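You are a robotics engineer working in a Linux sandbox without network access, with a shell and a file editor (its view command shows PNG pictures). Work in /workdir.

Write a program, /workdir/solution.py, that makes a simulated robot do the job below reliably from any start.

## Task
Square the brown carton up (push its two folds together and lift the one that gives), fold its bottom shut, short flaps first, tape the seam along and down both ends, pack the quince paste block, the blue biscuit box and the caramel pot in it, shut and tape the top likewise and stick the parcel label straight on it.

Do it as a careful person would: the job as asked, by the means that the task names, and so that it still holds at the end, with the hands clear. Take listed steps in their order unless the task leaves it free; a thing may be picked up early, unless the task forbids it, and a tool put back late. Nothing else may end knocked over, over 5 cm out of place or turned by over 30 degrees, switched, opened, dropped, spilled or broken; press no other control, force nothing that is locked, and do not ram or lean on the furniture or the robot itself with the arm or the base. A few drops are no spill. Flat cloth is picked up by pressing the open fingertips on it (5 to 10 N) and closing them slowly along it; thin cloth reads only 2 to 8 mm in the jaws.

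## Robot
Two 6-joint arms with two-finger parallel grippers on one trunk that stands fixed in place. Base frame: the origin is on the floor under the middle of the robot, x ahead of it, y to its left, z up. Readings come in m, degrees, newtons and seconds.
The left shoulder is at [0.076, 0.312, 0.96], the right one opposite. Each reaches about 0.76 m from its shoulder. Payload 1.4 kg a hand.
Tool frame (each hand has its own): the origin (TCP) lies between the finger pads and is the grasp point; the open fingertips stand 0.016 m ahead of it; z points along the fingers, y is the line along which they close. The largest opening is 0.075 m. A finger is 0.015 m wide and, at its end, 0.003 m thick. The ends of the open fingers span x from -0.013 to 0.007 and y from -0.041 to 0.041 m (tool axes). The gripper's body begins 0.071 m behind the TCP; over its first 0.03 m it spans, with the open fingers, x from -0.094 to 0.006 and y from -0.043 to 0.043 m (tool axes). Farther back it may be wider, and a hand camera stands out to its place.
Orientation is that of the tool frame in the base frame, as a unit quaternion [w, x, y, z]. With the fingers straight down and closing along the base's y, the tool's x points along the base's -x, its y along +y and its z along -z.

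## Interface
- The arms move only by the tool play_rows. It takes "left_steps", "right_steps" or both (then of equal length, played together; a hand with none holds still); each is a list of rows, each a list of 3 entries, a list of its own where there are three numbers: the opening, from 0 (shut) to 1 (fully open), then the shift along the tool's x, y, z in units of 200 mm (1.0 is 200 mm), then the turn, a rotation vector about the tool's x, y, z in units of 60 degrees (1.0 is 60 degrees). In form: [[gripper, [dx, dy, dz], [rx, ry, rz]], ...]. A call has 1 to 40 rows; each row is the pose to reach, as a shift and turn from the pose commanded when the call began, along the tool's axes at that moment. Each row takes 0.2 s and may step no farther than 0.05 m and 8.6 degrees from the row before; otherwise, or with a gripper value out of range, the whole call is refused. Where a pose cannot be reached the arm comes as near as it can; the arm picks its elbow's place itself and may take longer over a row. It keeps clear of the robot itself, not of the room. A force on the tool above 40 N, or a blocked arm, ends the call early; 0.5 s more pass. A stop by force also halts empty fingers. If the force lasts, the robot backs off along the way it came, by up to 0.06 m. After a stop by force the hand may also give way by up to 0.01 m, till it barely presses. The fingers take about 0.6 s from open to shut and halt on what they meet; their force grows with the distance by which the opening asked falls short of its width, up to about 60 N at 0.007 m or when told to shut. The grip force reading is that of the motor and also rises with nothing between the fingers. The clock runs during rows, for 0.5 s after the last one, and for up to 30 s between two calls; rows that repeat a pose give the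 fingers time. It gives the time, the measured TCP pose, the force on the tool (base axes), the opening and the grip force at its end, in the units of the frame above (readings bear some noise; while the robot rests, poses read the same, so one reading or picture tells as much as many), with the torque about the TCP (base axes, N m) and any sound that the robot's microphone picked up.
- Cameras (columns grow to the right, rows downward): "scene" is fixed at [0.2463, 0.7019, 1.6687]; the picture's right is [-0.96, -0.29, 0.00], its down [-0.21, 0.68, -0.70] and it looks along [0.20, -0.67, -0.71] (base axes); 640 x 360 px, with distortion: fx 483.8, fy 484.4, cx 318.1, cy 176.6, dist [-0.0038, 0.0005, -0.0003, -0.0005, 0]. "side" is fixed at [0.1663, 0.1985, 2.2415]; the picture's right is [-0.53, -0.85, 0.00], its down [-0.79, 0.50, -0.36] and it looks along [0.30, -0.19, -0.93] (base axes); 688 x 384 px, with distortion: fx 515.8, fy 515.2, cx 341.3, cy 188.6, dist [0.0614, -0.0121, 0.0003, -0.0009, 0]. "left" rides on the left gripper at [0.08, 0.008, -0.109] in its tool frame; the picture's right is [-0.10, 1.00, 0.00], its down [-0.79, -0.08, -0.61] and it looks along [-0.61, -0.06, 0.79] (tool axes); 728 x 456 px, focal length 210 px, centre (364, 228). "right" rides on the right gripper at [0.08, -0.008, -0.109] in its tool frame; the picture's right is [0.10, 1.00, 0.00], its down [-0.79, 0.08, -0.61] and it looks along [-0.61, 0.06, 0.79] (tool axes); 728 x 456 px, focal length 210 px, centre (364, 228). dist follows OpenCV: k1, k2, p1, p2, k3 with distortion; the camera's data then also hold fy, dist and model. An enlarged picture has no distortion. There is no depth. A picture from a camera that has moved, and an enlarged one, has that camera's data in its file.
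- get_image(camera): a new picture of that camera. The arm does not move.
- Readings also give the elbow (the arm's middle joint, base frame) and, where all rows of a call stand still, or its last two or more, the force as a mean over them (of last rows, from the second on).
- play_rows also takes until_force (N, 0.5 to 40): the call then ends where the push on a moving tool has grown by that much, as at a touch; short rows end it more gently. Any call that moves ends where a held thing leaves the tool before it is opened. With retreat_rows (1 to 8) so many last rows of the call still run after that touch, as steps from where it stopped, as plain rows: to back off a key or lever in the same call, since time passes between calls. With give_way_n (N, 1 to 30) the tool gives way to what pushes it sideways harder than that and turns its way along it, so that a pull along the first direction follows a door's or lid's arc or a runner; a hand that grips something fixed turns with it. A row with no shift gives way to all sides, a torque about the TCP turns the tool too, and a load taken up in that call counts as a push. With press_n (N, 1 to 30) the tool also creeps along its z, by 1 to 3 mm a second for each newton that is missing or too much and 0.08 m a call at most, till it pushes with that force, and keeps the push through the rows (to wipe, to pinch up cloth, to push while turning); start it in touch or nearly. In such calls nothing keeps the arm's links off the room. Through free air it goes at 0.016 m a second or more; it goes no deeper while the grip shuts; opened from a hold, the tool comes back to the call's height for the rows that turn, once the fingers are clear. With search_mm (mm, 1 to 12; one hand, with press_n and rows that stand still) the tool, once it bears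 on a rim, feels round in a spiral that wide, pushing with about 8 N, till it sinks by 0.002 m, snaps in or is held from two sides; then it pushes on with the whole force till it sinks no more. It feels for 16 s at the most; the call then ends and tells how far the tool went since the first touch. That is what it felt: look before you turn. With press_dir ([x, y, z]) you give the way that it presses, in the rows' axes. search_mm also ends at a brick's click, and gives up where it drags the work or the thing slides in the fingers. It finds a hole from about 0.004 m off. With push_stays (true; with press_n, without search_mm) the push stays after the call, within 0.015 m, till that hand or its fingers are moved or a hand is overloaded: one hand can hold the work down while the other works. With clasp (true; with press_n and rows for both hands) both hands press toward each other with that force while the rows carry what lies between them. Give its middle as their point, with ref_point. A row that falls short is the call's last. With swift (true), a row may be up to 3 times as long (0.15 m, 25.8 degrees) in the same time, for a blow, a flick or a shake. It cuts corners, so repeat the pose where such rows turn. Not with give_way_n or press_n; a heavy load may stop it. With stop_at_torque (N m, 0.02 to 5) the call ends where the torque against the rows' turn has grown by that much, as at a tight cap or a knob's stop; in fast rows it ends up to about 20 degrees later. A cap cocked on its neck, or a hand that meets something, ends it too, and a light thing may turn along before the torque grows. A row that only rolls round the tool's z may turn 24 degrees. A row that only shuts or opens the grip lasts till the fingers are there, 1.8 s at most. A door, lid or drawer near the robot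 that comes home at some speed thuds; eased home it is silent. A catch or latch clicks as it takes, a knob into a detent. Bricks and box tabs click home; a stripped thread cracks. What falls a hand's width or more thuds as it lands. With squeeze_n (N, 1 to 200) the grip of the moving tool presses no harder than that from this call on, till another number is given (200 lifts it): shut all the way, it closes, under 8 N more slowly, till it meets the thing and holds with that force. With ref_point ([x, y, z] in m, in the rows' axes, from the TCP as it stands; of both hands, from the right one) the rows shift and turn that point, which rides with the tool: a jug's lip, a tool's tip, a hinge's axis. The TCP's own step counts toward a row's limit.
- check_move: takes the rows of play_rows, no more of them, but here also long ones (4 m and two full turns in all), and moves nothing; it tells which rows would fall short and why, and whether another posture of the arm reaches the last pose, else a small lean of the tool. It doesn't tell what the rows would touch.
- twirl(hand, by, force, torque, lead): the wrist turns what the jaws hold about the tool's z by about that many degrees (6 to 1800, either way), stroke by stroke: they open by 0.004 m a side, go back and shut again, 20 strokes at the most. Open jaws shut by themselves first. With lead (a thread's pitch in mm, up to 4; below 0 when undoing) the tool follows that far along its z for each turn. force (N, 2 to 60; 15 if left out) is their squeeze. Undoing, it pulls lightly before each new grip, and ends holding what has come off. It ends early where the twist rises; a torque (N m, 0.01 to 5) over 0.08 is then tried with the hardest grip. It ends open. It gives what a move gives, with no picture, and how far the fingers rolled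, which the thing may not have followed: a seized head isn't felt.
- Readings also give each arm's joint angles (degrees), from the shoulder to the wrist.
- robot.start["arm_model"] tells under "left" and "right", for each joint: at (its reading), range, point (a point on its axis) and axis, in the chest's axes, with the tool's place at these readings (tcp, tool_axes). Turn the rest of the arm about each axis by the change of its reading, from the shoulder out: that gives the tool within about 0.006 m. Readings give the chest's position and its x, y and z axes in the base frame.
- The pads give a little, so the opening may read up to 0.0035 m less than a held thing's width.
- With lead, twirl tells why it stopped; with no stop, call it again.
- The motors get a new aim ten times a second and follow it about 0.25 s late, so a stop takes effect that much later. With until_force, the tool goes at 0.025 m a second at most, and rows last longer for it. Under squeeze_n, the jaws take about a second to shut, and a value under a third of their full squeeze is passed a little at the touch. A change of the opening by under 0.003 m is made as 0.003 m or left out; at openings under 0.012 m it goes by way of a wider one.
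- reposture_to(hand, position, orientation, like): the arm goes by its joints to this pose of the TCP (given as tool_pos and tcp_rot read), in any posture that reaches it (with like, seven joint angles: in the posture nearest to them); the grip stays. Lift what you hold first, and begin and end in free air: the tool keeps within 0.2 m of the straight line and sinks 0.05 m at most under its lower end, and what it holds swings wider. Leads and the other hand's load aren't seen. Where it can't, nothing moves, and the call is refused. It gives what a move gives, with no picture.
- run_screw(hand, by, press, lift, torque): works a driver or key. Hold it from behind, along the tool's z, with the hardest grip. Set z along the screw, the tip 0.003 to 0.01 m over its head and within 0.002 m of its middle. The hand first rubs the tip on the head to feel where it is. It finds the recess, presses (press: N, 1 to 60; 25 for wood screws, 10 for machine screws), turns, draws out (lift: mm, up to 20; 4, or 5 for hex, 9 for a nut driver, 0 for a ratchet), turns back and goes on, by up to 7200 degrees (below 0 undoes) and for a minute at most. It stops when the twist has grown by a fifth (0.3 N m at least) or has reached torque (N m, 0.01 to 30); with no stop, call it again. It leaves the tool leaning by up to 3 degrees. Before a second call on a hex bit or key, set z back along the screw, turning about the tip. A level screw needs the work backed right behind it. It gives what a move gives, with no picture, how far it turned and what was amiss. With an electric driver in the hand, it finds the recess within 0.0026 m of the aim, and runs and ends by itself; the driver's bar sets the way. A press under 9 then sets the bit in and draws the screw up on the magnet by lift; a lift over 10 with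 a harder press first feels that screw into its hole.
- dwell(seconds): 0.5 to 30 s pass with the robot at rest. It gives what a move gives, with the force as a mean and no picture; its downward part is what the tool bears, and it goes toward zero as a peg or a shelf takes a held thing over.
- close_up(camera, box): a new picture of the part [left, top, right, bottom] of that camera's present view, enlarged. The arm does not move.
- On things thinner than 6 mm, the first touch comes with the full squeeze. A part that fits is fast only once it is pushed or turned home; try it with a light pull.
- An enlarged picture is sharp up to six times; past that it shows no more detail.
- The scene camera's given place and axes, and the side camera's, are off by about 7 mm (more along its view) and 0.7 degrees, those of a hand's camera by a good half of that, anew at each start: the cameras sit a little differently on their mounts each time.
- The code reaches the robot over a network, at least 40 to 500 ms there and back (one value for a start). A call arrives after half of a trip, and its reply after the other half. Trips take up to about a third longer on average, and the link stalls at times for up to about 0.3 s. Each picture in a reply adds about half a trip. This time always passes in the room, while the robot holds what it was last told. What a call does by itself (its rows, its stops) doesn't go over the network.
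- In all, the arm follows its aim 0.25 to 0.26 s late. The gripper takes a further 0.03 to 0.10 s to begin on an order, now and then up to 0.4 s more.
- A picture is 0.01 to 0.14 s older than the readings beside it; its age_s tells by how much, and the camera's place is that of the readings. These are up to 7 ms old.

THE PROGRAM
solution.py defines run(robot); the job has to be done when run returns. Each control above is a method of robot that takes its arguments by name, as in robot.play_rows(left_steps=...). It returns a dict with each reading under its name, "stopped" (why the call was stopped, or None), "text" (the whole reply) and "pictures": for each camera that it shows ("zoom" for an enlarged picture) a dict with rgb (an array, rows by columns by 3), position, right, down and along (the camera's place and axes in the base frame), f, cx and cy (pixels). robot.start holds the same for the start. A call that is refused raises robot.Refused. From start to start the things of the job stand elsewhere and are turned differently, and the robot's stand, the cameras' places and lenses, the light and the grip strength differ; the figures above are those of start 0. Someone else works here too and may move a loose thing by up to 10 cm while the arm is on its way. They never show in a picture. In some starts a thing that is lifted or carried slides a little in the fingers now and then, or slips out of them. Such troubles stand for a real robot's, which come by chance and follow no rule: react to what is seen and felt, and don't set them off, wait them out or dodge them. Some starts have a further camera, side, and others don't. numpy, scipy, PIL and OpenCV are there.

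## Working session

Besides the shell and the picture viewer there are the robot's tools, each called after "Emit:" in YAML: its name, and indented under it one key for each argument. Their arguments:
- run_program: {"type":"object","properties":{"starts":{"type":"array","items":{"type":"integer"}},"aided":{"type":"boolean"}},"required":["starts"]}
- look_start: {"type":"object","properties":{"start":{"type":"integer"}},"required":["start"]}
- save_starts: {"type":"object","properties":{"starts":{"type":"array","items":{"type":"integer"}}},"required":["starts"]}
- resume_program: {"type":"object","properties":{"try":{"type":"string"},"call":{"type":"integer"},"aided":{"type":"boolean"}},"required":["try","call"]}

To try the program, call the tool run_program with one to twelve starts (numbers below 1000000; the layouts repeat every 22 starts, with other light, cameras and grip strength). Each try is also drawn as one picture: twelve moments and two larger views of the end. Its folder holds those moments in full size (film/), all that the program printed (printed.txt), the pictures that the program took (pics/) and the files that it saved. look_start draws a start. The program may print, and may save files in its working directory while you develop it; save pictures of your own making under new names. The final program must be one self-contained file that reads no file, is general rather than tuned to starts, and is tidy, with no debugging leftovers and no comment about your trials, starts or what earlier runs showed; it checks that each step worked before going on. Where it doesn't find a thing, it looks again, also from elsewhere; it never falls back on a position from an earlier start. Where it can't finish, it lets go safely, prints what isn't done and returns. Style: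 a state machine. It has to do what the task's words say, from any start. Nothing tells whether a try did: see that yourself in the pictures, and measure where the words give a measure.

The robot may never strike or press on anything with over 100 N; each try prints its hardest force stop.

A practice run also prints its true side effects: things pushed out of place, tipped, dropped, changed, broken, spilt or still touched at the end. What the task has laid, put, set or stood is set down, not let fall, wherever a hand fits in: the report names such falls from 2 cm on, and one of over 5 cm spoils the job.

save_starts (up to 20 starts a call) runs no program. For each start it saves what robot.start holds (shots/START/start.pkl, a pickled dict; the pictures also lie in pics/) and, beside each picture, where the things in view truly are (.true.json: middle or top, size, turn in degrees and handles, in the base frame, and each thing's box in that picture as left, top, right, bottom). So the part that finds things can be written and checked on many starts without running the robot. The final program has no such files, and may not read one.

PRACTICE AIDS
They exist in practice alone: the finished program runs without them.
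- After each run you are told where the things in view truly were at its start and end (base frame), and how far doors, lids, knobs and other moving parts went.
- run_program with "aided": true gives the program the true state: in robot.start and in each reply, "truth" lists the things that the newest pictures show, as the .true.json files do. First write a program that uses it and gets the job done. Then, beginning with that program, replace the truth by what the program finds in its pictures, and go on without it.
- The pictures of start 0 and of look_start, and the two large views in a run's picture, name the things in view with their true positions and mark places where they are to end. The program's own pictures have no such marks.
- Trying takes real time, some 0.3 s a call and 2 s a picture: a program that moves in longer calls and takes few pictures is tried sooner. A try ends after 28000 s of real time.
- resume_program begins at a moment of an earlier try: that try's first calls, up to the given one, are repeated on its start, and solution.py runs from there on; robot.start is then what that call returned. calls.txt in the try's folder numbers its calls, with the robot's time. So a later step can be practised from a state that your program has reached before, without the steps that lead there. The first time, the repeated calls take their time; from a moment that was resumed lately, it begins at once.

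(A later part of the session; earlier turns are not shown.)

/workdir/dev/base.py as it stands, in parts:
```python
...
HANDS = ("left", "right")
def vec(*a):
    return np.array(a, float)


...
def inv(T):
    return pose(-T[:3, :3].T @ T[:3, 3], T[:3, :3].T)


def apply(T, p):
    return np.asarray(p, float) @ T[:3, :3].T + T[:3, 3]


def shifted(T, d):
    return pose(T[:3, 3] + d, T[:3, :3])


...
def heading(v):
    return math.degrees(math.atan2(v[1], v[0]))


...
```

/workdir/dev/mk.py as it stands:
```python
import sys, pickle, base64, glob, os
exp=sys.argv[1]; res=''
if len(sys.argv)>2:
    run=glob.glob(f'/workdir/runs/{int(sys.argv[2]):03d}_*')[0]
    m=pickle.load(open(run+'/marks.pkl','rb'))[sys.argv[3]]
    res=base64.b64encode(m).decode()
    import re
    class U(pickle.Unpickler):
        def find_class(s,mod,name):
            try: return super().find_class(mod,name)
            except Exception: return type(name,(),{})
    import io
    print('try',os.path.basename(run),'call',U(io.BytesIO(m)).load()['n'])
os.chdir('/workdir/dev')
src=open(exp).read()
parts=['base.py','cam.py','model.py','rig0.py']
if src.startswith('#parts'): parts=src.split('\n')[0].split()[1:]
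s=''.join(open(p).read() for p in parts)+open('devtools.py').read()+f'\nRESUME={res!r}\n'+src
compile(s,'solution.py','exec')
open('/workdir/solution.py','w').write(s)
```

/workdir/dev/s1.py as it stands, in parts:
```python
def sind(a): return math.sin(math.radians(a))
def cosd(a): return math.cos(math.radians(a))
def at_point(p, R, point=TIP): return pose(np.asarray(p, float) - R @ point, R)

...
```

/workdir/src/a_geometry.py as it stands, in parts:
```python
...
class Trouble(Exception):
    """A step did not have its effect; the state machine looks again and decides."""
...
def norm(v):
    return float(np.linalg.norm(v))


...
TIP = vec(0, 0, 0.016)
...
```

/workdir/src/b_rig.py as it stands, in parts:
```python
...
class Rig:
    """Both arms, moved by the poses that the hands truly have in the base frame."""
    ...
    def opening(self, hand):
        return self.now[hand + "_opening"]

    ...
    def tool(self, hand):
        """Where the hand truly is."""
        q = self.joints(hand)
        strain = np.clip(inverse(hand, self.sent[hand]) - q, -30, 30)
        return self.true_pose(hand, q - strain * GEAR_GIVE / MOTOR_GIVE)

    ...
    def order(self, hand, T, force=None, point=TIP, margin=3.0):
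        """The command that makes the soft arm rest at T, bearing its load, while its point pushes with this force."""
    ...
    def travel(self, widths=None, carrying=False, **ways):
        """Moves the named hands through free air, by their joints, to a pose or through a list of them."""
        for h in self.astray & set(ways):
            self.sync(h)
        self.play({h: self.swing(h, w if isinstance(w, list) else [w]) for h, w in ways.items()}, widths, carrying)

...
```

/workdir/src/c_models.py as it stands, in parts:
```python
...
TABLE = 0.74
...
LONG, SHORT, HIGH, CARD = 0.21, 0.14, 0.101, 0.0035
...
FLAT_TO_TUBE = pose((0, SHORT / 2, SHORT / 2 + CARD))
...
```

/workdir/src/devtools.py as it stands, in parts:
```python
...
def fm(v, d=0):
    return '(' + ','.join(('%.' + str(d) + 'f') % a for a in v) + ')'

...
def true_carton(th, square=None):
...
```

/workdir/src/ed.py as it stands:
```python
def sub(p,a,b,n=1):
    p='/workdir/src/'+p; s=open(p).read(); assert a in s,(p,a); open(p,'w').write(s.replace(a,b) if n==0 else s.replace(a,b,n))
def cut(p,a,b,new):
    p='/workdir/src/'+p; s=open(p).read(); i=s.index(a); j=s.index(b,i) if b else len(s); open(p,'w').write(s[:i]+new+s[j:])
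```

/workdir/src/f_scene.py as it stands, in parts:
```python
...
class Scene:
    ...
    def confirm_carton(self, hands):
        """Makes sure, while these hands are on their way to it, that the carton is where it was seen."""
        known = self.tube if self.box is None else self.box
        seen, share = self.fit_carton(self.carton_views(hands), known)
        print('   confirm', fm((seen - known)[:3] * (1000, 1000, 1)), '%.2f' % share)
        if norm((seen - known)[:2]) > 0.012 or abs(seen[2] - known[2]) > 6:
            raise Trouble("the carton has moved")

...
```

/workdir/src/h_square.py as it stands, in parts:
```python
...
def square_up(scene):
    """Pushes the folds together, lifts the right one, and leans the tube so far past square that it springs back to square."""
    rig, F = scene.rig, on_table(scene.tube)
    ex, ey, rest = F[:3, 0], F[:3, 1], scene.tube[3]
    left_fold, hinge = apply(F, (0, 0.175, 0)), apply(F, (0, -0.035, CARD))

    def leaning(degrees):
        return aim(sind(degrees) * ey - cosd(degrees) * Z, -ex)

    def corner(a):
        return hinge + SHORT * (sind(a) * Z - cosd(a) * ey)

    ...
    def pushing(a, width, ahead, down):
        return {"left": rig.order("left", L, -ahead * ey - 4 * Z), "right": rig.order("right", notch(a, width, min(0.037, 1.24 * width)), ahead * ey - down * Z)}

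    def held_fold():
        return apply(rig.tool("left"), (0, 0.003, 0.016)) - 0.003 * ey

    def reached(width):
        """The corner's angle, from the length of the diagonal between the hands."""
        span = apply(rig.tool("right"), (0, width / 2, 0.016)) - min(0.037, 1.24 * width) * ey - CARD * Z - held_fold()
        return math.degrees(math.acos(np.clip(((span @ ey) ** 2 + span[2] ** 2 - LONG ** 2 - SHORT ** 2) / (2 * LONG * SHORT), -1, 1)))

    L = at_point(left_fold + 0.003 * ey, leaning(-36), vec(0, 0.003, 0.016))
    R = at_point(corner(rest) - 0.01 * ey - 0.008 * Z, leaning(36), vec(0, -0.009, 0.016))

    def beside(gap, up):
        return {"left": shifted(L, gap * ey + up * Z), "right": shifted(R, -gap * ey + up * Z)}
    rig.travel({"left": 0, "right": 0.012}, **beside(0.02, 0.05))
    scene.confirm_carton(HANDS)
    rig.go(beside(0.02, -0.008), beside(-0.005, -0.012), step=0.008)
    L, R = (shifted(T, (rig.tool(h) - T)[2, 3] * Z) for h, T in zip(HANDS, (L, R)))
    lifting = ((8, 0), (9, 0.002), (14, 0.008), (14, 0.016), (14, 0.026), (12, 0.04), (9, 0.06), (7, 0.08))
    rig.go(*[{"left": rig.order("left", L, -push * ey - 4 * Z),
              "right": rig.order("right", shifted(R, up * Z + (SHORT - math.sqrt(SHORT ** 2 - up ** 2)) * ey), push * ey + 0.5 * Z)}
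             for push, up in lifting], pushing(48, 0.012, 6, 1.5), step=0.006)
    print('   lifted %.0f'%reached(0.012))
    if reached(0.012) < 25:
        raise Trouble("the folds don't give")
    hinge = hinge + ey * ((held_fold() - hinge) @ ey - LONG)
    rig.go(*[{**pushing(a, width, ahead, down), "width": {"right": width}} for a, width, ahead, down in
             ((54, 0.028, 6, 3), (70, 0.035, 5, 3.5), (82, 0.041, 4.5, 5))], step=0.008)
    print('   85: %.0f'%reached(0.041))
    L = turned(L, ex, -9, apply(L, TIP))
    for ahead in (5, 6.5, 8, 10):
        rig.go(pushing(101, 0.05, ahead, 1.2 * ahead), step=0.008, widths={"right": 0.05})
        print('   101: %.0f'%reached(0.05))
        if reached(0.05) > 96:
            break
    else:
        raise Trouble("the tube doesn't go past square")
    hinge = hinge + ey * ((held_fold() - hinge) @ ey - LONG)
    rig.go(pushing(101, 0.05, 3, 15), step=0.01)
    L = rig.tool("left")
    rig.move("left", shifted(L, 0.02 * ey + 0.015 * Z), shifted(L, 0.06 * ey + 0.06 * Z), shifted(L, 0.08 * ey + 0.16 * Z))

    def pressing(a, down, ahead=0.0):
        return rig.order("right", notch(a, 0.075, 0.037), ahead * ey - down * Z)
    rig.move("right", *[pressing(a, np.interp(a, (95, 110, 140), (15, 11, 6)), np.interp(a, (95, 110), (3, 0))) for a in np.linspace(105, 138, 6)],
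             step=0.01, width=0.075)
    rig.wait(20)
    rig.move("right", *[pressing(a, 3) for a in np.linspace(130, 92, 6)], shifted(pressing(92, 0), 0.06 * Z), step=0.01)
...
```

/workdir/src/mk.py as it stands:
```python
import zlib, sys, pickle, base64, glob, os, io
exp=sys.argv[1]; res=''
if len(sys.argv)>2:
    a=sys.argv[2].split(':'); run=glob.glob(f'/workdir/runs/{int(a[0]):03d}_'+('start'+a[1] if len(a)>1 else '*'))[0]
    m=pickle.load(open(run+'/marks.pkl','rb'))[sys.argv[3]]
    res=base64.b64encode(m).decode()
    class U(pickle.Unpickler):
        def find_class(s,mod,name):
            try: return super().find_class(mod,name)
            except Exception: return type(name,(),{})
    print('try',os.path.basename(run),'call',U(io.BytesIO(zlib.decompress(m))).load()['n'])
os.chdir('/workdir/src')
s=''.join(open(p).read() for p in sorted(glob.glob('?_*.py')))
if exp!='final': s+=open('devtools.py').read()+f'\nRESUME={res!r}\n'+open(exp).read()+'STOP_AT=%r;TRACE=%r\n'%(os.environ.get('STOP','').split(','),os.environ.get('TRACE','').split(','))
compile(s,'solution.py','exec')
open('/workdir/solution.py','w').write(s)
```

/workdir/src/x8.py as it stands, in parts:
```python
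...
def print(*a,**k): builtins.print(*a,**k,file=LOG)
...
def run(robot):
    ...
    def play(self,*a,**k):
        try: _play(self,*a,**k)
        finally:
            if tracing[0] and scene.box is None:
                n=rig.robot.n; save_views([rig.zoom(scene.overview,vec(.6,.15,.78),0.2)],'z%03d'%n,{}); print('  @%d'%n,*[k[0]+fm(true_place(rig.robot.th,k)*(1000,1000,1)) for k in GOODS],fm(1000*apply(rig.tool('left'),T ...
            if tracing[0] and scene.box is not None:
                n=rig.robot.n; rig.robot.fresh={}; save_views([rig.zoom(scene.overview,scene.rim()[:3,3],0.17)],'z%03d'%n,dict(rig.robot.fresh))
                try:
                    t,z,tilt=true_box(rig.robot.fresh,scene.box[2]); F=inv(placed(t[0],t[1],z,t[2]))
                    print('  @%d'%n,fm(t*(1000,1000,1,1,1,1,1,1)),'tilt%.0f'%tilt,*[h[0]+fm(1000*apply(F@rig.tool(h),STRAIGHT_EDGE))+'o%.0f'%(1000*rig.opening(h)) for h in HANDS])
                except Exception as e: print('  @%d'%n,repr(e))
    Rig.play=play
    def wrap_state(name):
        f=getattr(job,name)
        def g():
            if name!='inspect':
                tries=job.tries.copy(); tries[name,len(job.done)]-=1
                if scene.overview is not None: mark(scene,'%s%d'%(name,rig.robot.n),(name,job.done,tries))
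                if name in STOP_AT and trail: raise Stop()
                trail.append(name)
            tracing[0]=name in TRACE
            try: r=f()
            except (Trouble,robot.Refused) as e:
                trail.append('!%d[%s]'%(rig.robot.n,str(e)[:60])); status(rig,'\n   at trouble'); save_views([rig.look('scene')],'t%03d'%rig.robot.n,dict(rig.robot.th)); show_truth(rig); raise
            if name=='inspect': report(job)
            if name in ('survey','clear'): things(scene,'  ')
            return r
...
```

```bash
cd /workdir/runs; cat 081_start4/log.txt; echo; grep -n -E "lifted|85:|101:|tube|square|at trouble|MARK (square|drag|stand)" 080_start[0129]/log.txt | cut -c1-170 | sed 's/080_start//; s/\/log.txt:[0-9]*:/ /'
```

```text
MARK first_flaps177 t255
  @178 (426,10,91,90,-0,-0,0,-0) tilt0 l(138,-71,107)o74 r(-139,-73,98)o74
   confirm (-1,-2,0) 0.83
  @183 (426,10,91,90,-0,-0,0,-0) tilt0 l(139,-71,46)o74 r(-139,-73,48)o74
  @185 (426,10,91,90,-0,-0,0,-0) tilt0 l(138,-72,43)o74 r(-139,-70,40)o74
  @187 (426,10,91,90,-0,-0,0,-0) tilt0 l(138,-73,43)o74 r(-139,-70,41)o74
  @189 (426,10,91,90,-0,-0,0,-0) tilt0 l(138,-73,43)o74 r(-139,-72,45)o74
  @191 (426,10,91,90,-0,117,0,117) tilt0 l(66,-70,-8)o74 r(-70,-72,-9)o74
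   shorts (-8,-9)
  @193 (440,10,92,90,34,96,0,97) tilt0 l(61,-62,17)o41 r(-63,-62,14)o40
  @195 (436,9,91,90,53,98,0,87) tilt0 l(60,-60,5)o16 r(-63,-61,9)o4
  @197 (436,9,91,90,53,98,0,87) tilt0 l(60,-60,5)o15 r(-63,-61,9)o3
  @199 (435,10,92,90,53,87,-1,87) tilt0 l(134,-32,26)o20 r(-63,-61,9)o3
  @201 (435,10,92,90,53,87,-1,87) tilt0 l(30,-8,55)o36 r(-63,-61,9)o3
  @203 (435,10,92,90,53,87,-1,87) tilt0 l(31,-6,46)o36 r(-63,-61,9)o3
  @205 (435,10,92,90,53,87,-1,87) tilt0 l(30,-7,51)o36 r(-63,-61,9)o3
  @207 (434,10,92,90,54,87,-1,87) tilt0 l(29,-17,38)o22 r(-63,-61,8)o3
  @209 (429,10,92,90,57,87,-1,96) tilt0 l(30,-20,33)o22 r(-64,-65,8)o19
  @211 (423,9,91,90,57,87,-1,88) tilt0 l(31,-20,34)o22 r(-138,-38,80)o20
  @213 (426,12,91,90,90,90,-1,90) tilt0 l(31,-11,9)o22 r(-142,-35,81)o20
  @216 (425,10,92,90,50,86,-1,87) tilt0 l(29,-15,100)o36 r(-140,-34,81)o20
   box (425,10,92,90,50,86,-1,87) e (-4,-1,-0,-1,-0,-1,4,-1)  a0.90
MARK second_flap221 t316

0    tube (523,-183,10,1) e (0,4,-0,-1) tilt0 a0.97
0 MARK drag65 t62
0    tube (481,-120,4,2) e (-1,6,-0,0) tilt0 a0.97
0 MARK square74 t78
0    lifted 39
0    85: 77
0    101: 101
0    tube (487,-220,4,92) e (-0,5,0,-0) tilt0 a0.96
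0 MARK stand91 t132
0    at trouble L p(334,277,1077) e(7,-4,4) 1.2d F(1,0,-0) o0.0 | R p(396,-169,876) e(-1,3,9) 2.2d F(-0,0,1) o0.0
0    tube (533,-199,12,92) e (-1,5,-0,-0) tilt0 a0.95
0 MARK stand110 t158
0    at trouble L p(420,67,916) e(7,-8,15) 4.2d F(1,-1,1) o33.7 | R p(465,-139,1003) e(-2,1,-4) 0.7d F(0,1,-1) o19.8
0    at trouble L p(330,281,1073) e(3,-0,0) 0.8d F(1,0,1) o37.2 | R p(485,-175,960) e(1,2,-5) 0.7d F(-2,-1,-1) o0.0
1    tube (412,-124,-23,2) e (-8,4,-0,-0) tilt0 a0.89
1 MARK drag69 t67
1    tube (415,-109,-5,2) e (-7,5,-0,-0) tilt0 a0.95
1 MARK square78 t80
1    lifted 0
1    at trouble L p(438,79,756) e(15,20,3) 3.9d F(2,8,5) o0.0 | R p(408,-276,852) e(7,-60,-14) 12.5d F(-0,-17,5) o10.8
1 square: the folds don't give
1    tube (412,-141,-3,2) e (-8,5,0,-0) tilt0 a0.91
1 MARK drag95 t107
1    tube (421,-122,0,2) e (-7,5,-0,-0) tilt0 a0.89
1 MARK square104 t119
1    lifted 44
1    85: 86
1    101: 103
1    tube (412,-73,1,92) e (-6,4,0,0) tilt0 a0.92
1 MARK stand121 t172
1    at trouble L p(449,10,957) e(0,0,-0) 0.0d F(-0,0,0) o0.0 | R p(371,12,980) e(0,-0,-0) 0.0d F(0,1,-0) o0.0
1    at trouble L p(326,275,1055) e(-0,0,-1) 0.4d F(1,-1,1) o35.8 | R p(455,-133,960) e(-2,0,-2) 0.3d F(-0,-1,-1) o0.0
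1    at trouble L p(327,275,1057) e(1,-0,1) 0.3d F(1,0,0) o50.9 | R p(455,-133,961) e(-1,0,1) 0.3d F(0,-1,0) o0.0
2    tube (505,-334,6,2) e (4,2,0,0) tilt0 a0.97
2 MARK drag131 t147
2    tube (473,-129,2,2) e (5,2,0,-0) tilt0 a0.98
2 MARK square141 t169
2    lifted 9
2    at trouble L p(467,54,756) e(7,15,3) 2.4d F(1,3,2) o0.0 | R p(486,-290,852) e(13,-57,-13) 12.2d F(2,-10,2) o12.6
2 square: the folds don't give
2    tube (473,-155,2,12) e (4,1,0,-0) tilt0 a0.97
2 MARK drag158 t200
2    tube (467,-118,2,4) e (5,1,0,-1) tilt0 a0.97
2 MARK square167 t214
2    lifted 63
2    85: 89
2    101: 108
2    tube (434,122,10,12) e (5,-0,0,-1) tilt0 a0.77
2 MARK drag187 t269
2    at trouble L p(406,257,770) e(0,0,0) 0.0d F(1,-1,-0) o0.0 | R p(447,19,774) e(0,-0,0) 0.0d F(2,2,-0) o0.0
2    tube (432,122,10,4) e (4,1,1,-0) tilt0 a0.84
2 MARK drag206 t304
2    tube (470,-109,1,4) e (5,1,0,-0) tilt0 a0.98
2 MARK square216 t334
2    lifted 45
2    85: 85
2    101: 103
2    tube (465,-61,-1,93) e (5,0,0,1) tilt0 a0.90
2 MARK stand233 t390
2    at trouble L p(426,13,1037) e(1,16,0) 2.5d F(3,6,1) o0.0 | R p(368,-34,1078) e(0,-0,-0) 0.0d F(-2,-10,-2) o0.0
2    at trouble L p(432,-171,943) e(-0,-0,-0) 0.0d F(0,0,2) o33.8 | R p(286,-161,1011) e(-0,1,-1) 0.3d F(-0,1,0) o13.9
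2    at trouble L p(339,272,1057) e(1,-1,-0) 0.4d F(1,-0,0) o51.8 | R p(466,-128,961) e(-1,1,1) 0.3d F(1,0,0) o0.0
2    at trouble L p(338,272,1057) e(-0,-1,-1) 0.3d F(0,1,1) o66.9 | R p(466,-129,962) e(-0,0,1) 0.3d F(-1,-0,-0) o0.0
2    at trouble L p(340,273,1059) e(2,-0,1) 0.5d F(1,-0,0) o74.9 | R p(464,-129,963) e(-1,0,-1) 0.3d F(-0,1,-0) o0.0
2    at trouble L p(340,272,1059) e(2,-1,1) 0.4d F(1,1,1) o74.9 | R p(466,-129,961) e(-0,0,-0) 0.1d F(0,1,0) o0.0
9    tube (548,-353,25,2) e (-7,2,0,0) tilt0 a0.96
9 MARK drag107 t108
9    tube (485,-122,5,2) e (-7,1,0,-0) tilt0 a0.94
9 MARK square117 t130
9    lifted 77
9    85: 92
9    101: 111
9    tube (482,-140,5,2) e (-7,1,-0,0) tilt0 a0.94
9 MARK drag134 t185
9    tube (475,-123,3,2) e (-7,1,-0,-0) tilt0 a0.94
9 MARK square143 t198
9    lifted 45
9    85: 87
9    101: 105
9    tube (465,-67,3,92) e (-6,1,-0,-0) tilt0 a0.86
9 MARK stand160 t253
9    at trouble L p(331,275,1062) e(3,0,1) 0.3d F(-0,-1,1) o36.6 | R p(495,-225,962) e(-3,-1,-5) 0.3d F(1,0,0) o0.0
9    at trouble L p(329,275,1061) e(1,0,1) 0.2d F(2,1,1) o51.8 | R p(492,-225,963) e(0,1,1) 0.3d F(0,0,0) o0.0
```

```bash
cd /workdir/src; cat > /tmp/e.py <<'E'
from ed import *
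sub('x8.py','''            if tracing[0] and scene.box is None:
''','''            if tracing[0] in ('square','drag','stand') and scene.box is None:
                T,sq,fl=true_carton(rig); F=T@inv(FLAT_TO_TUBE); lf=apply(F,(0,.175,0)); rf=apply(F,vec(0,-.035,CARD)+SHORT*vec(0,-cosd(sq),sind(sq)))
                print('  @%d'%rig.robot.n,'lf',fm(1000*(lf-TABLE*Z)),'yaw%.0f sq%.0f tilt%.0f rz%.0f'%(heading(F[:3,0]),sq,math.degrees(math.acos(min(1,F[2,2]))),1000*(rf[2]-TABLE)),'l',fm(1000*(apply(rig.tool('left'),TIP)-lf)),'r',fm(1000*(apply(rig.tool('right'),TIP)-rf)),'o%.0f'%(1000*rig.opening('right')),*[fm(rig.now[h+'_wrist_force']) for h in HANDS],'lean',*['%.0f'%math.degrees(math.asin(rig.tool(h)[1,2])) for h in HANDS])
            elif tracing[0] and scene.box is None:
''')
sub('x8.py','tracing[0]=name in TRACE','tracing[0]=name in TRACE and name')
sub('x8.py','''    Rig.play=play
''','''    Rig.play=play; _go=Rig.go
    def go(self,*st,**k):
        if tracing[0] and 'split' in TRACE:
            for s in st: _go(self,s,**k)
        else: _go(self,*st,**k)
    Rig.go=go
''')
E
PYTHONPATH=. python3 /tmp/e.py; STOP=drag,stand,square TRACE=square,split python3 mk.py x8.py 80:9 square117
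```

```text
try 080_start9 call 117
```

Emit:
resume_program:
  try: "080_start9"
  call: 117
  aided: true

```text
start 9: the program ran to its end; ended at 203 s after 41 calls; force stops 0; side effects: none; picture: runs/082_start9/film.png
truly, at the start (base frame, m): brown carton middle [0.526, -0.291, 0.742], turned -65.0 degrees; quince paste block middle [0.567, -0.072, 0.758], turned 159.0 degrees; brown carton inside top [0.485, -0.31, 0.813], turned -65.0 degrees; blue biscuit box middle [0.532, 0.201, 0.761], turned -177.0 degrees; caramel pot middle [0.506, 0.053, 0.764], turned 170.0 degrees; parcel label middle [0.722, 0.013, 0.815], turned -65.0 degrees; brown carton left bottom flap middle [0.436, -0.294, 0.748], turned to 0.0 degrees (shut 90.0, open 0.0); brown carton front bottom flap middle [0.448, -0.328, 0.742], turned to 0.0 degrees (shut 90.0, open 0.0); brown carton left wall middle [0.511, -0.259, 0.748], turned to 2.0 degrees (shut 90.0, open 0.0); brown carton back bottom flap middle [0.507, -0.454, 0.751], turned to 0.0 degrees (shut 90.0, open 0.0); brown carton left top flap middle [0.585, -0.224, 0.748], turned to 0.0 degrees (shut 90.0, open 0.0); brown carton right bottom flap middle [0.526, -0.484, 0.744], turned to -0.0 degrees (shut 90.0, open 0.0); brown carton front top flap middle [0.604, -0.254, 0.742], turned to 0.0 degrees (shut 90.0, open 0.0); brown carton back wall middle [0.585, -0.418, 0.751], turned to 178.0 degrees (shut 90.0, open 0.0)
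truly, at the end (base frame, m): brown carton middle [0.476, -0.002, 0.742], turned -86.0 degrees; quince paste block middle [0.717, 0.258, 0.758], turned -180.0 degrees; brown carton inside top [0.431, -0.006, 0.813], turned -86.0 degrees; blue biscuit box middle [0.532, 0.201, 0.761], turned -177.0 degrees; caramel pot middle [0.439, 0.256, 0.764], turned -55.0 degrees; parcel label middle [0.722, 0.013, 0.815], turned -65.0 degrees; brown carton left bottom flap middle [0.385, 0.101, 0.814], turned to -0.0 degrees (shut 90.0, open 0.0); brown carton left wall middle [0.467, 0.107, 0.814], turned to 92.3 degrees (shut 90.0, open 0.0); brown carton back bottom flap middle [0.389, -0.003, 0.885], turned to 0.0 degrees (shut 90.0, open 0.0); brown carton back wall middle [0.475, 0.003, 0.885], turned to 87.7 degrees (shut 90.0, open 0.0); brown carton left top flap middle [0.55, 0.113, 0.814], turned to 1.1 degrees (shut 90.0, open 0.0); brown carton right bottom flap middle [0.402, -0.112, 0.814], turned to -0.0 degrees (shut 90.0, open 0.0); brown carton back top flap middle [0.561, 0.01, 0.886], turned to -0.4 degrees (shut 90.0, open 0.0); brown carton right wall middle [0.484, -0.106, 0.814], turned to 92.3 degrees (shut 90.0, open 0.0); brown carton front bottom flap middle [0.39, -0.009, 0.742], turned to 0.3 degrees (shut 90.0, open 0.0); brown carton right top flap middle [0.566, -0.1, 0.814], turned to -0.0 degrees (shut 90.0, open 0.0)
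truly, parts that move: brown carton left bottom flap turns from 90 (shut) to 0 (open) degrees: 0 at the start, 0 to 0 on the way, -0 at the end; brown carton front bottom flap turns from 90 (shut) to 0 (open) degrees: 0 at the start, 0 to 0.3 on the way, 0.3 at the end; brown carton left wall turns from 90 (shut) to 0 (open) degrees: 2 at the start, 2 to 135 on the way, 92.3 at the end; brown carton back bottom flap turns from 90 (shut) to 0 (open) degrees: 0 at the start, 0 to 0 on the way, 0 at the end; brown carton left top flap turns from 90 (shut) to 0 (open) degrees: 0 at the start, 0 to 3.2 on the way, 1.1 at the end; brown carton right bottom flap turns from 90 (shut) to 0 (open) degrees: -0 at the start, -0 to -0 on the way, -0 at the end; brown carton front top flap turns from 90 (shut) to 0 (open) degrees: 0 at the start, 0 to 0 on the way, 0 at the end; brown carton back wall turns from 90 (shut) to 0 (open) degrees: 178 at the start, 45 to 178 on the way, 87.7 at the end
square
[]
```

```bash
cd /workdir/runs; cat 082_start9/log.txt; cd ../src;  STOP=drag,stand,square TRACE=square,split python3 mk.py x8.py 80:1 square78
```

```text
MARK square117 t130
  @118 lf (479,51,0) yaw5 sq2 tilt0 rz8 l (-11,23,49) r (-2,-24,46) o12 (-1,1,-0) (-8,2,1) lean -35 36
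   confirm (-3,-1,-1) 0.81
  @122 lf (479,51,0) yaw5 sq2 tilt0 rz8 l (-8,21,6) r (-3,-25,-0) o12 (-2,2,5) (2,-2,4) lean -36 36
  @123 lf (479,51,0) yaw5 sq2 tilt0 rz8 l (-0,10,6) r (-3,-17,-1) o12 (-3,7,7) (-5,-4,7) lean -36 35
  @124 lf (478,53,0) yaw4 sq2 tilt0 rz8 l (2,3,7) r (-2,-4,-1) o12 (1,9,4) (2,-10,0) lean -36 35
  @125 lf (478,53,0) yaw4 sq2 tilt0 rz8 l (2,3,7) r (-2,-5,-0) o11 (1,10,5) (2,-11,-0) lean -36 36
  @126 lf (477,53,1) yaw4 sq5 tilt0 rz16 l (2,3,6) r (-2,-5,-1) o11 (-1,15,3) (-4,-12,1) lean -36 36
  @127 lf (478,53,1) yaw4 sq7 tilt0 rz22 l (1,3,6) r (-2,-5,-1) o11 (-3,13,3) (1,-14,0) lean -36 36
  @128 lf (477,53,-0) yaw3 sq13 tilt0 rz36 l (1,3,6) r (-2,-4,-1) o11 (-2,14,1) (-0,-14,0) lean -36 36
  @129 lf (477,52,0) yaw3 sq21 tilt0 rz53 l (2,3,5) r (-2,-5,-0) o12 (-0,12,2) (4,-14,1) lean -36 36
  @130 lf (477,52,1) yaw3 sq28 tilt0 rz70 l (1,4,5) r (-2,-5,-0) o12 (4,8,3) (0,-9,1) lean -36 36
  @131 lf (479,52,1) yaw2 sq42 tilt0 rz97 l (-0,4,5) r (-1,-4,-2) o12 (1,9,7) (-4,-6,3) lean -36 38
  @132 lf (478,52,2) yaw3 sq58 tilt1 rz122 l (1,4,4) r (0,-5,-3) o12 (-0,7,3) (3,-7,6) lean -35 38
   lifted 46
  @133 lf (478,51,3) yaw3 sq82 tilt1 rz141 l (1,5,4) r (2,-10,-6) o28 (0,4,4) (2,-2,7) lean -35 42
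  @134 lf (478,51,5) yaw3 sq96 tilt1 rz143 l (0,5,1) r (1,-13,-9) o35 (1,5,4) (1,-1,3) lean -36 40
  @135 lf (478,50,5) yaw3 sq105 tilt1 rz140 l (0,6,1) r (-4,-16,-9) o41 (1,5,5) (2,-3,2) lean -36 38
   85: 87
  @136 lf (479,38,13) yaw2 sq126 tilt4 rz122 l (0,17,-6) r (-4,-22,-9) o50 (-3,7,4) (-6,-5,-0) lean -44 29
   101: 104
  @137 lf (479,26,18) yaw2 sq135 tilt5 rz111 l (1,30,-11) r (-4,-23,-8) o50 (3,3,2) (-1,-0,8) lean -45 29
  @138 lf (474,20,0) yaw2 sq133 tilt0 rz107 l (-6,59,11) r (-1,-23,-7) o50 (2,-0,-3) (-1,0,4) lean -44 28
  @139 lf (474,20,0) yaw2 sq134 tilt0 rz104 l (-2,97,62) r (1,-31,-11) o50 (-1,0,-1) (-0,-0,3) lean -44 26
  @140 lf (474,22,0) yaw3 sq134 tilt0 rz105 l (-2,115,161) r (1,-32,-12) o50 (0,-1,-2) (0,-0,2) lean -44 26
  @141 lf (472,29,0) yaw3 sq135 tilt0 rz102 l (-0,106,161) r (2,-50,-21) o75 (1,-0,-0) (1,0,1) lean -44 24
  @142 lf (471,41,0) yaw3 sq135 tilt0 rz103 l (1,94,161) r (2,-50,-18) o75 (0,-0,0) (3,-0,1) lean -44 19
  @143 lf (470,58,-0) yaw3 sq135 tilt0 rz102 l (2,77,161) r (2,-51,-17) o75 (0,0,1) (-3,-2,1) lean -44 15
  @144 lf (469,74,-0) yaw4 sq135 tilt0 rz102 l (3,61,161) r (3,-52,-14) o75 (-0,-0,-1) (1,-0,2) lean -44 12
  @145 lf (468,89,-0) yaw4 sq135 tilt0 rz102 l (4,47,161) r (3,-52,-12) o75 (-0,0,-0) (-6,-4,2) lean -44 8
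  @146 lf (468,99,0) yaw4 sq135 tilt0 rz102 l (3,36,161) r (3,-51,-10) o75 (1,0,0) (-7,-5,4) lean -44 7
  @148 lf (468,100,0) yaw4 sq132 tilt0 rz107 l (4,36,161) r (2,-54,-14) o75 (0,-0,-1) (1,0,1) lean -44 10
  @149 lf (468,100,0) yaw4 sq123 tilt0 rz121 l (4,36,161) r (1,-52,-20) o75 (-0,0,-0) (7,1,1) lean -44 15
  @150 lf (468,102,0) yaw4 sq114 tilt0 rz132 l (4,33,161) r (1,-50,-27) o75 (0,1,-1) (3,1,2) lean -44 20
  @151 lf (468,102,0) yaw4 sq105 tilt0 rz139 l (4,33,161) r (-0,-46,-33) o75 (-0,-0,-0) (-2,1,-1) lean -44 25
  @152 lf (468,103,0) yaw4 sq97 tilt0 rz142 l (4,33,161) r (1,-41,-33) o75 (-1,0,-1) (-6,0,0) lean -44 30
  @153 lf (468,102,0) yaw4 sq92 tilt0 rz144 l (4,33,161) r (3,-47,-31) o75 (0,1,-0) (-6,0,0) lean -44 33
  @154 lf (468,102,0) yaw4 sq92 tilt0 rz144 l (4,33,161) r (3,-42,37) o75 (0,-1,-1) (-6,0,-0) lean -44 35
   tube (475,-71,4,93) e (-6,1,-0,1) tilt0 a0.88
MARK stand158 t202
try 080_start1 call 78
```

Emit:
resume_program:
  try: "080_start1"
  call: 78
  aided: true

```text
start 1: the program ran to its end; ended at 147 s after 41 calls; force stops 0; side effects: none; picture: runs/083_start1/film.png
truly, at the start (base frame, m): brown carton middle [0.447, -0.064, 0.742], turned -113.0 degrees; quince paste block middle [0.468, 0.321, 0.758], turned 143.0 degrees; brown carton inside top [0.406, -0.047, 0.813], turned -113.0 degrees; blue biscuit box middle [0.396, 0.164, 0.761], turned 11.0 degrees; caramel pot middle [0.505, 0.212, 0.764], turned -101.0 degrees; parcel label middle [0.624, 0.188, 0.815], turned -119.0 degrees; brown carton back bottom flap middle [0.313, -0.159, 0.751], turned to 0.0 degrees (shut 90.0, open 0.0); brown carton front bottom flap middle [0.368, -0.03, 0.742], turned to 0.0 degrees (shut 90.0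, open 0.0); brown carton left bottom flap middle [0.385, 0.0, 0.748], turned to 0.0 degrees (shut 90.0, open 0.0); brown carton back wall middle [0.392, -0.193, 0.751], turned to 178.0 degrees (shut 90.0, open 0.0); brown carton left wall middle [0.461, -0.032, 0.748], turned to 2.0 degrees (shut 90.0, open 0.0); brown carton back top flap middle [0.471, -0.227, 0.751], turned to 0.0 degrees (shut 90.0, open 0.0); brown carton front top flap middle [0.527, -0.098, 0.742], turned to 0.0 degrees (shut 90.0, open 0.0); brown carton left top flap middle [0.537, -0.065, 0.748], turned to 0.0 degrees (shut 90.0, open 0.0)
truly, at the end (base frame, m): brown carton middle [0.427, 0.014, 0.742], turned -98.0 degrees; quince paste block middle [0.468, 0.321, 0.758], turned 143.0 degrees; brown carton inside top [0.383, 0.02, 0.813], turned -98.0 degrees; blue biscuit box middle [0.594, 0.344, 0.761], turned 120.0 degrees; caramel pot middle [0.505, 0.212, 0.764], turned -101.0 degrees; parcel label middle [0.624, 0.188, 0.815], turned -119.0 degrees; brown carton left bottom flap middle [0.36, 0.133, 0.814], turned to -0.0 degrees (shut 90.0, open 0.0); brown carton back bottom flap middle [0.343, 0.031, 0.885], turned to 0.0 degrees (shut 90.0, open 0.0); brown carton left wall middle [0.442, 0.122, 0.814], turned to 92.3 degrees (shut 90.0, open 0.0); brown carton back wall middle [0.428, 0.019, 0.885], turned to 87.7 degrees (shut 90.0, open 0.0); brown carton left top flap middle [0.524, 0.111, 0.814], turned to 1.3 degrees (shut 90.0, open 0.0); brown carton back top flap middle [0.514, 0.008, 0.885], turned to -0.1 degrees (shut 90.0, open 0.0); brown carton right bottom flap middle [0.332, -0.078, 0.814], turned to 0.0 degrees (shut 90.0, open 0.0); brown carton right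 wall middle [0.413, -0.089, 0.814], turned to 92.3 degrees (shut 90.0, open 0.0); brown carton front bottom flap middle [0.342, 0.025, 0.742], turned to 0.5 degrees (shut 90.0, open 0.0); brown carton right top flap middle [0.495, -0.1, 0.814], turned to 0.0 degrees (shut 90.0, open 0.0)
truly, parts that move: brown carton back bottom flap turns from 90 (shut) to 0 (open) degrees: 0 at the start, 0 to 0 on the way, 0 at the end; brown carton front bottom flap turns from 90 (shut) to 0 (open) degrees: 0 at the start, 0 to 0.5 on the way, 0.5 at the end; brown carton left bottom flap turns from 90 (shut) to 0 (open) degrees: 0 at the start, 0 to 0 on the way, -0 at the end; brown carton back wall turns from 90 (shut) to 0 (open) degrees: 178 at the start, 45 to 178 on the way, 87.7 at the end; brown carton left wall turns from 90 (shut) to 0 (open) degrees: 2 at the start, 2 to 135 on the way, 92.3 at the end; brown carton back top flap turns from 90 (shut) to 0 (open) degrees: 0 at the start, -0.1 to 0 on the way, -0.1 at the end; brown carton front top flap turns from 90 (shut) to 0 (open) degrees: 0 at the start, 0 to 0 on the way, 0 at the end; brown carton left top flap turns from 90 (shut) to 0 (open) degrees: 0 at the start, 0 to 3 on the way, 1.3 at the end
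square
[]
```

```bash
cd /workdir/runs; cat 083_start1/log.txt
```

```text
MARK square78 t80
  @79 lf (438,61,0) yaw-5 sq2 tilt0 rz9 l (-6,26,50) r (-12,-20,47) o12 (-1,0,2) (-0,0,-1) lean -35 36
   confirm (-4,-0,0) 0.88
  @83 lf (438,61,0) yaw-5 sq2 tilt0 rz8 l (-4,25,2) r (-7,-20,-1) o12 (-2,3,4) (-2,-1,5) lean -36 36
  @84 lf (438,61,0) yaw-5 sq2 tilt0 rz8 l (0,11,3) r (-1,-9,-1) o12 (-2,4,5) (-1,-6,7) lean -36 34
  @85 lf (439,63,0) yaw-6 sq2 tilt0 rz8 l (1,3,3) r (-3,-1,-1) o12 (-1,6,2) (-0,-9,-1) lean -36 36
  @86 lf (439,63,0) yaw-6 sq2 tilt0 rz8 l (-0,3,3) r (-3,-0,-0) o11 (4,9,1) (-0,-10,-0) lean -36 36
  @87 lf (439,63,-0) yaw-7 sq5 tilt0 rz16 l (-0,3,3) r (-3,-0,-2) o11 (3,14,4) (-1,-14,-0) lean -36 36
  @88 lf (438,63,1) yaw-7 sq8 tilt0 rz23 l (-0,3,2) r (-3,-0,-1) o11 (2,12,4) (0,-14,-1) lean -36 36
  @89 lf (438,63,0) yaw-7 sq13 tilt0 rz34 l (-0,3,2) r (-3,-0,-0) o11 (3,12,4) (-3,-11,0) lean -36 37
  @90 lf (438,63,0) yaw-7 sq19 tilt0 rz49 l (-1,3,3) r (-3,-1,-1) o11 (0,10,3) (3,-11,-2) lean -36 37
  @91 lf (438,63,1) yaw-7 sq28 tilt0 rz70 l (-1,3,3) r (-3,-1,-0) o12 (3,8,3) (0,-8,2) lean -36 37
  @92 lf (438,63,0) yaw-7 sq38 tilt0 rz90 l (-1,4,3) r (-2,-0,-1) o12 (1,7,3) (-1,-6,1) lean -36 37
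  @93 lf (437,63,1) yaw-6 sq55 tilt0 rz118 l (1,4,2) r (-1,0,-3) o12 (1,7,4) (1,-8,5) lean -36 37
   lifted 45
  @94 lf (437,62,2) yaw-6 sq76 tilt1 rz139 l (1,4,1) r (-2,-6,-8) o28 (1,5,4) (2,-4,5) lean -36 41
  @95 lf (437,62,3) yaw-6 sq91 tilt1 rz144 l (0,4,1) r (-1,-9,-9) o36 (0,4,2) (1,-2,3) lean -36 40
  @96 lf (437,62,4) yaw-6 sq101 tilt1 rz141 l (0,4,-1) r (-6,-11,-9) o39 (1,4,4) (-0,-1,3) lean -36 38
   85: 85
  @97 lf (435,52,10) yaw-8 sq122 tilt3 rz126 l (2,15,-6) r (-4,-18,-8) o50 (3,4,1) (-1,-5,2) lean -45 30
   101: 102
  @98 lf (431,35,9) yaw-8 sq131 tilt2 rz114 l (6,31,-6) r (-6,-19,-8) o51 (2,3,3) (0,-0,5) lean -45 28
  @99 lf (429,37,0) yaw-7 sq128 tilt0 rz114 l (3,49,12) r (-3,-28,-14) o50 (4,0,-3) (-1,-1,2) lean -44 26
  @100 lf (429,38,0) yaw-8 sq128 tilt0 rz114 l (11,88,60) r (-4,-29,-16) o50 (0,-0,-1) (1,-0,2) lean -45 25
  @101 lf (429,38,0) yaw-8 sq128 tilt0 rz114 l (13,108,159) r (-4,-30,-16) o50 (0,-1,-1) (-0,0,2) lean -45 25
  @102 lf (429,48,0) yaw-7 sq126 tilt0 rz116 l (13,98,159) r (-6,-45,-25) o75 (-0,-2,-0) (-1,-2,1) lean -45 22
  @103 lf (429,57,0) yaw-8 sq129 tilt0 rz112 l (13,88,159) r (-9,-48,-23) o75 (-0,0,-1) (-4,-2,1) lean -45 18
  @104 lf (431,72,0) yaw-8 sq130 tilt0 rz110 l (11,73,159) r (-8,-49,-20) o75 (-0,-0,-0) (-0,-2,0) lean -45 14
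  @105 lf (433,83,-0) yaw-8 sq133 tilt0 rz106 l (10,62,160) r (-9,-51,-17) o75 (1,-0,-0) (-5,-2,1) lean -45 10
  @106 lf (436,97,-0) yaw-7 sq135 tilt0 rz102 l (6,48,160) r (-9,-52,-14) o75 (-0,-0,-0) (-5,-4,2) lean -45 7
  @107 lf (441,112,-0) yaw-8 sq135 tilt0 rz102 l (1,33,160) r (-9,-52,-14) o75 (1,-1,-1) (-3,-4,2) lean -45 6
  @109 lf (441,115,0) yaw-8 sq129 tilt0 rz113 l (1,30,159) r (-10,-52,-19) o75 (0,0,-0) (6,2,0) lean -45 9
  @110 lf (442,117,-0) yaw-8 sq118 tilt0 rz127 l (1,28,160) r (-9,-48,-26) o75 (-0,0,-1) (2,2,-0) lean -45 14
  @111 lf (441,118,0) yaw-8 sq109 tilt0 rz136 l (1,28,159) r (-7,-45,-29) o75 (-0,1,-0) (5,2,-0) lean -45 19
  @112 lf (441,117,0) yaw-8 sq100 tilt0 rz141 l (1,28,159) r (-6,-39,-31) o75 (-1,-0,-0) (5,1,-1) lean -45 25
  @113 lf (441,118,0) yaw-8 sq93 tilt0 rz144 l (1,27,159) r (-4,-36,-33) o75 (-0,-0,-1) (1,1,-0) lean -45 30
  @114 lf (441,118,0) yaw-8 sq92 tilt0 rz144 l (1,27,159) r (-4,-53,-31) o75 (-1,0,-0) (4,0,-0) lean -45 33
  @115 lf (441,118,0) yaw-8 sq92 tilt0 rz144 l (1,27,159) r (-2,-46,36) o75 (1,0,-2) (2,1,-1) lean -45 35
   tube (412,-52,-8,93) e (-6,3,0,1) tilt0 a0.92
MARK stand119 t147
```

```bash
cd /workdir/src; cat > /tmp/e.py <<'E'
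from ed import *
cut('h_square.py','''    L = at_point(left_fold + 0.003 * ey''','''    hinge = hinge + ey * ((held_fold() - hinge) @ ey - LONG)
    rig.go(*[{**pushing''','''    def beside(gap, up):
        return {"left": shifted(L, gap * ey + up * Z), "right": shifted(R, -gap * ey + up * Z)}

    def lifting(push, up, down=-0.5):
        return {"left": rig.order("left", L, -push * ey - 4 * Z),
                "right": rig.order("right", shifted(R, up * Z + (SHORT - math.sqrt(SHORT ** 2 - up ** 2)) * ey), push * ey - down * Z)}

    def apart():
        return norm(apply(rig.tool("right"), TIP) - held_fold())

    narrow = (corner(rest)[2] + 0.001 - TABLE) / sind(36) - 0.006   # one finger slides on the table, the other meets the fold
    L = at_point(left_fold + 0.003 * ey, leaning(-36), vec(0, 0.003, 0.016))
    R = at_point(corner(rest) + 0.002 * ey, leaning(36), vec(0, narrow / 2 + 0.003, 0.016))
    rig.travel({"left": 0, "right": narrow}, **beside(0.02, 0.05))
    scene.confirm_carton(HANDS)
    rig.go(beside(0.02, -0.008), step=0.008)
    L, R = (shifted(T, (rig.tool(h) - T)[2, 3] * Z) for h, T in zip(HANDS, (L, R)))
    rig.go(lifting(2, 0, 3), lifting(7, 0, 3), step=0.006)
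    L, R = (shifted(T, apply(rig.tool(h), TIP) - apply(T, TIP)) for h, T in zip(HANDS, (L, R)))
    flat = apart()
    print('   flat %.1f' % (1000 * flat))
    for push in (15, 20, 25):
        rig.go(lifting(9, 0.001), lifting(push, 0.006), lifting(push, 0.014), step=0.005)
        rig.go(lifting(push, 0.026), lifting(push - 3, 0.04), step=0.004)
        print('   gave %.1f' % (1000 * (flat - apart())))
        if flat - apart() > 0.0025:
            break
    if not 0.0025 < flat - apart() < 0.035:
        rig.go(lifting(4, 0), lifting(0, 0), step=0.008)
        raise Trouble("the folds don't give")
    rig.go(lifting(9, 0.06), lifting(7, 0.08), pushing(48, narrow, 6, 1.5), step=0.006)
    print('   lifted %.0f'%reached(narrow))
    if not 25 < reached(narrow) < 56:
        raise Trouble("the tube doesn't open between the hands")
''')
sub('h_square.py','ex, ey, rest = F[:3, 0], F[:3, 1], scene.tube[3]','ex, ey, rest = F[:3, 0], F[:3, 1], 2 if scene.tube[3] < 2.8 else scene.tube[3] + 0.5')
E
PYTHONPATH=. python3 /tmp/e.py; sed -n 72,84p h_square.py; cat ed.py
```

```text
        rig.go(lifting(push, 0.026), lifting(push - 3, 0.04), step=0.004)
        print('   gave %.1f' % (1000 * (flat - apart())))
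        if flat - apart() > 0.0025:
            break
    if not 0.0025 < flat - apart() < 0.035:
        rig.go(lifting(4, 0), lifting(0, 0), step=0.008)
        raise Trouble("the folds don't give")
    rig.go(lifting(9, 0.06), lifting(7, 0.08), pushing(48, narrow, 6, 1.5), step=0.006)
    print('   lifted %.0f'%reached(narrow))
    if not 25 < reached(narrow) < 56:
        raise Trouble("the tube doesn't open between the hands")
    hinge = hinge + ey * ((held_fold() - hinge) @ ey - LONG)
    rig.go(*[{**pushing(a, width, ahead, down), "width": {"right": width}} for a, width, ahead, down in
def sub(p,a,b,n=1):
    p='/workdir/src/'+p; s=open(p).read(); assert a in s,(p,a); open(p,'w').write(s.replace(a,b) if n==0 else s.replace(a,b,n))
def cut(p,a,b,new):
    p='/workdir/src/'+p; s=open(p).read(); i=s.index(a); j=s.index(b,i) if b else len(s); open(p,'w').write(s[:i]+new+s[j:])
```

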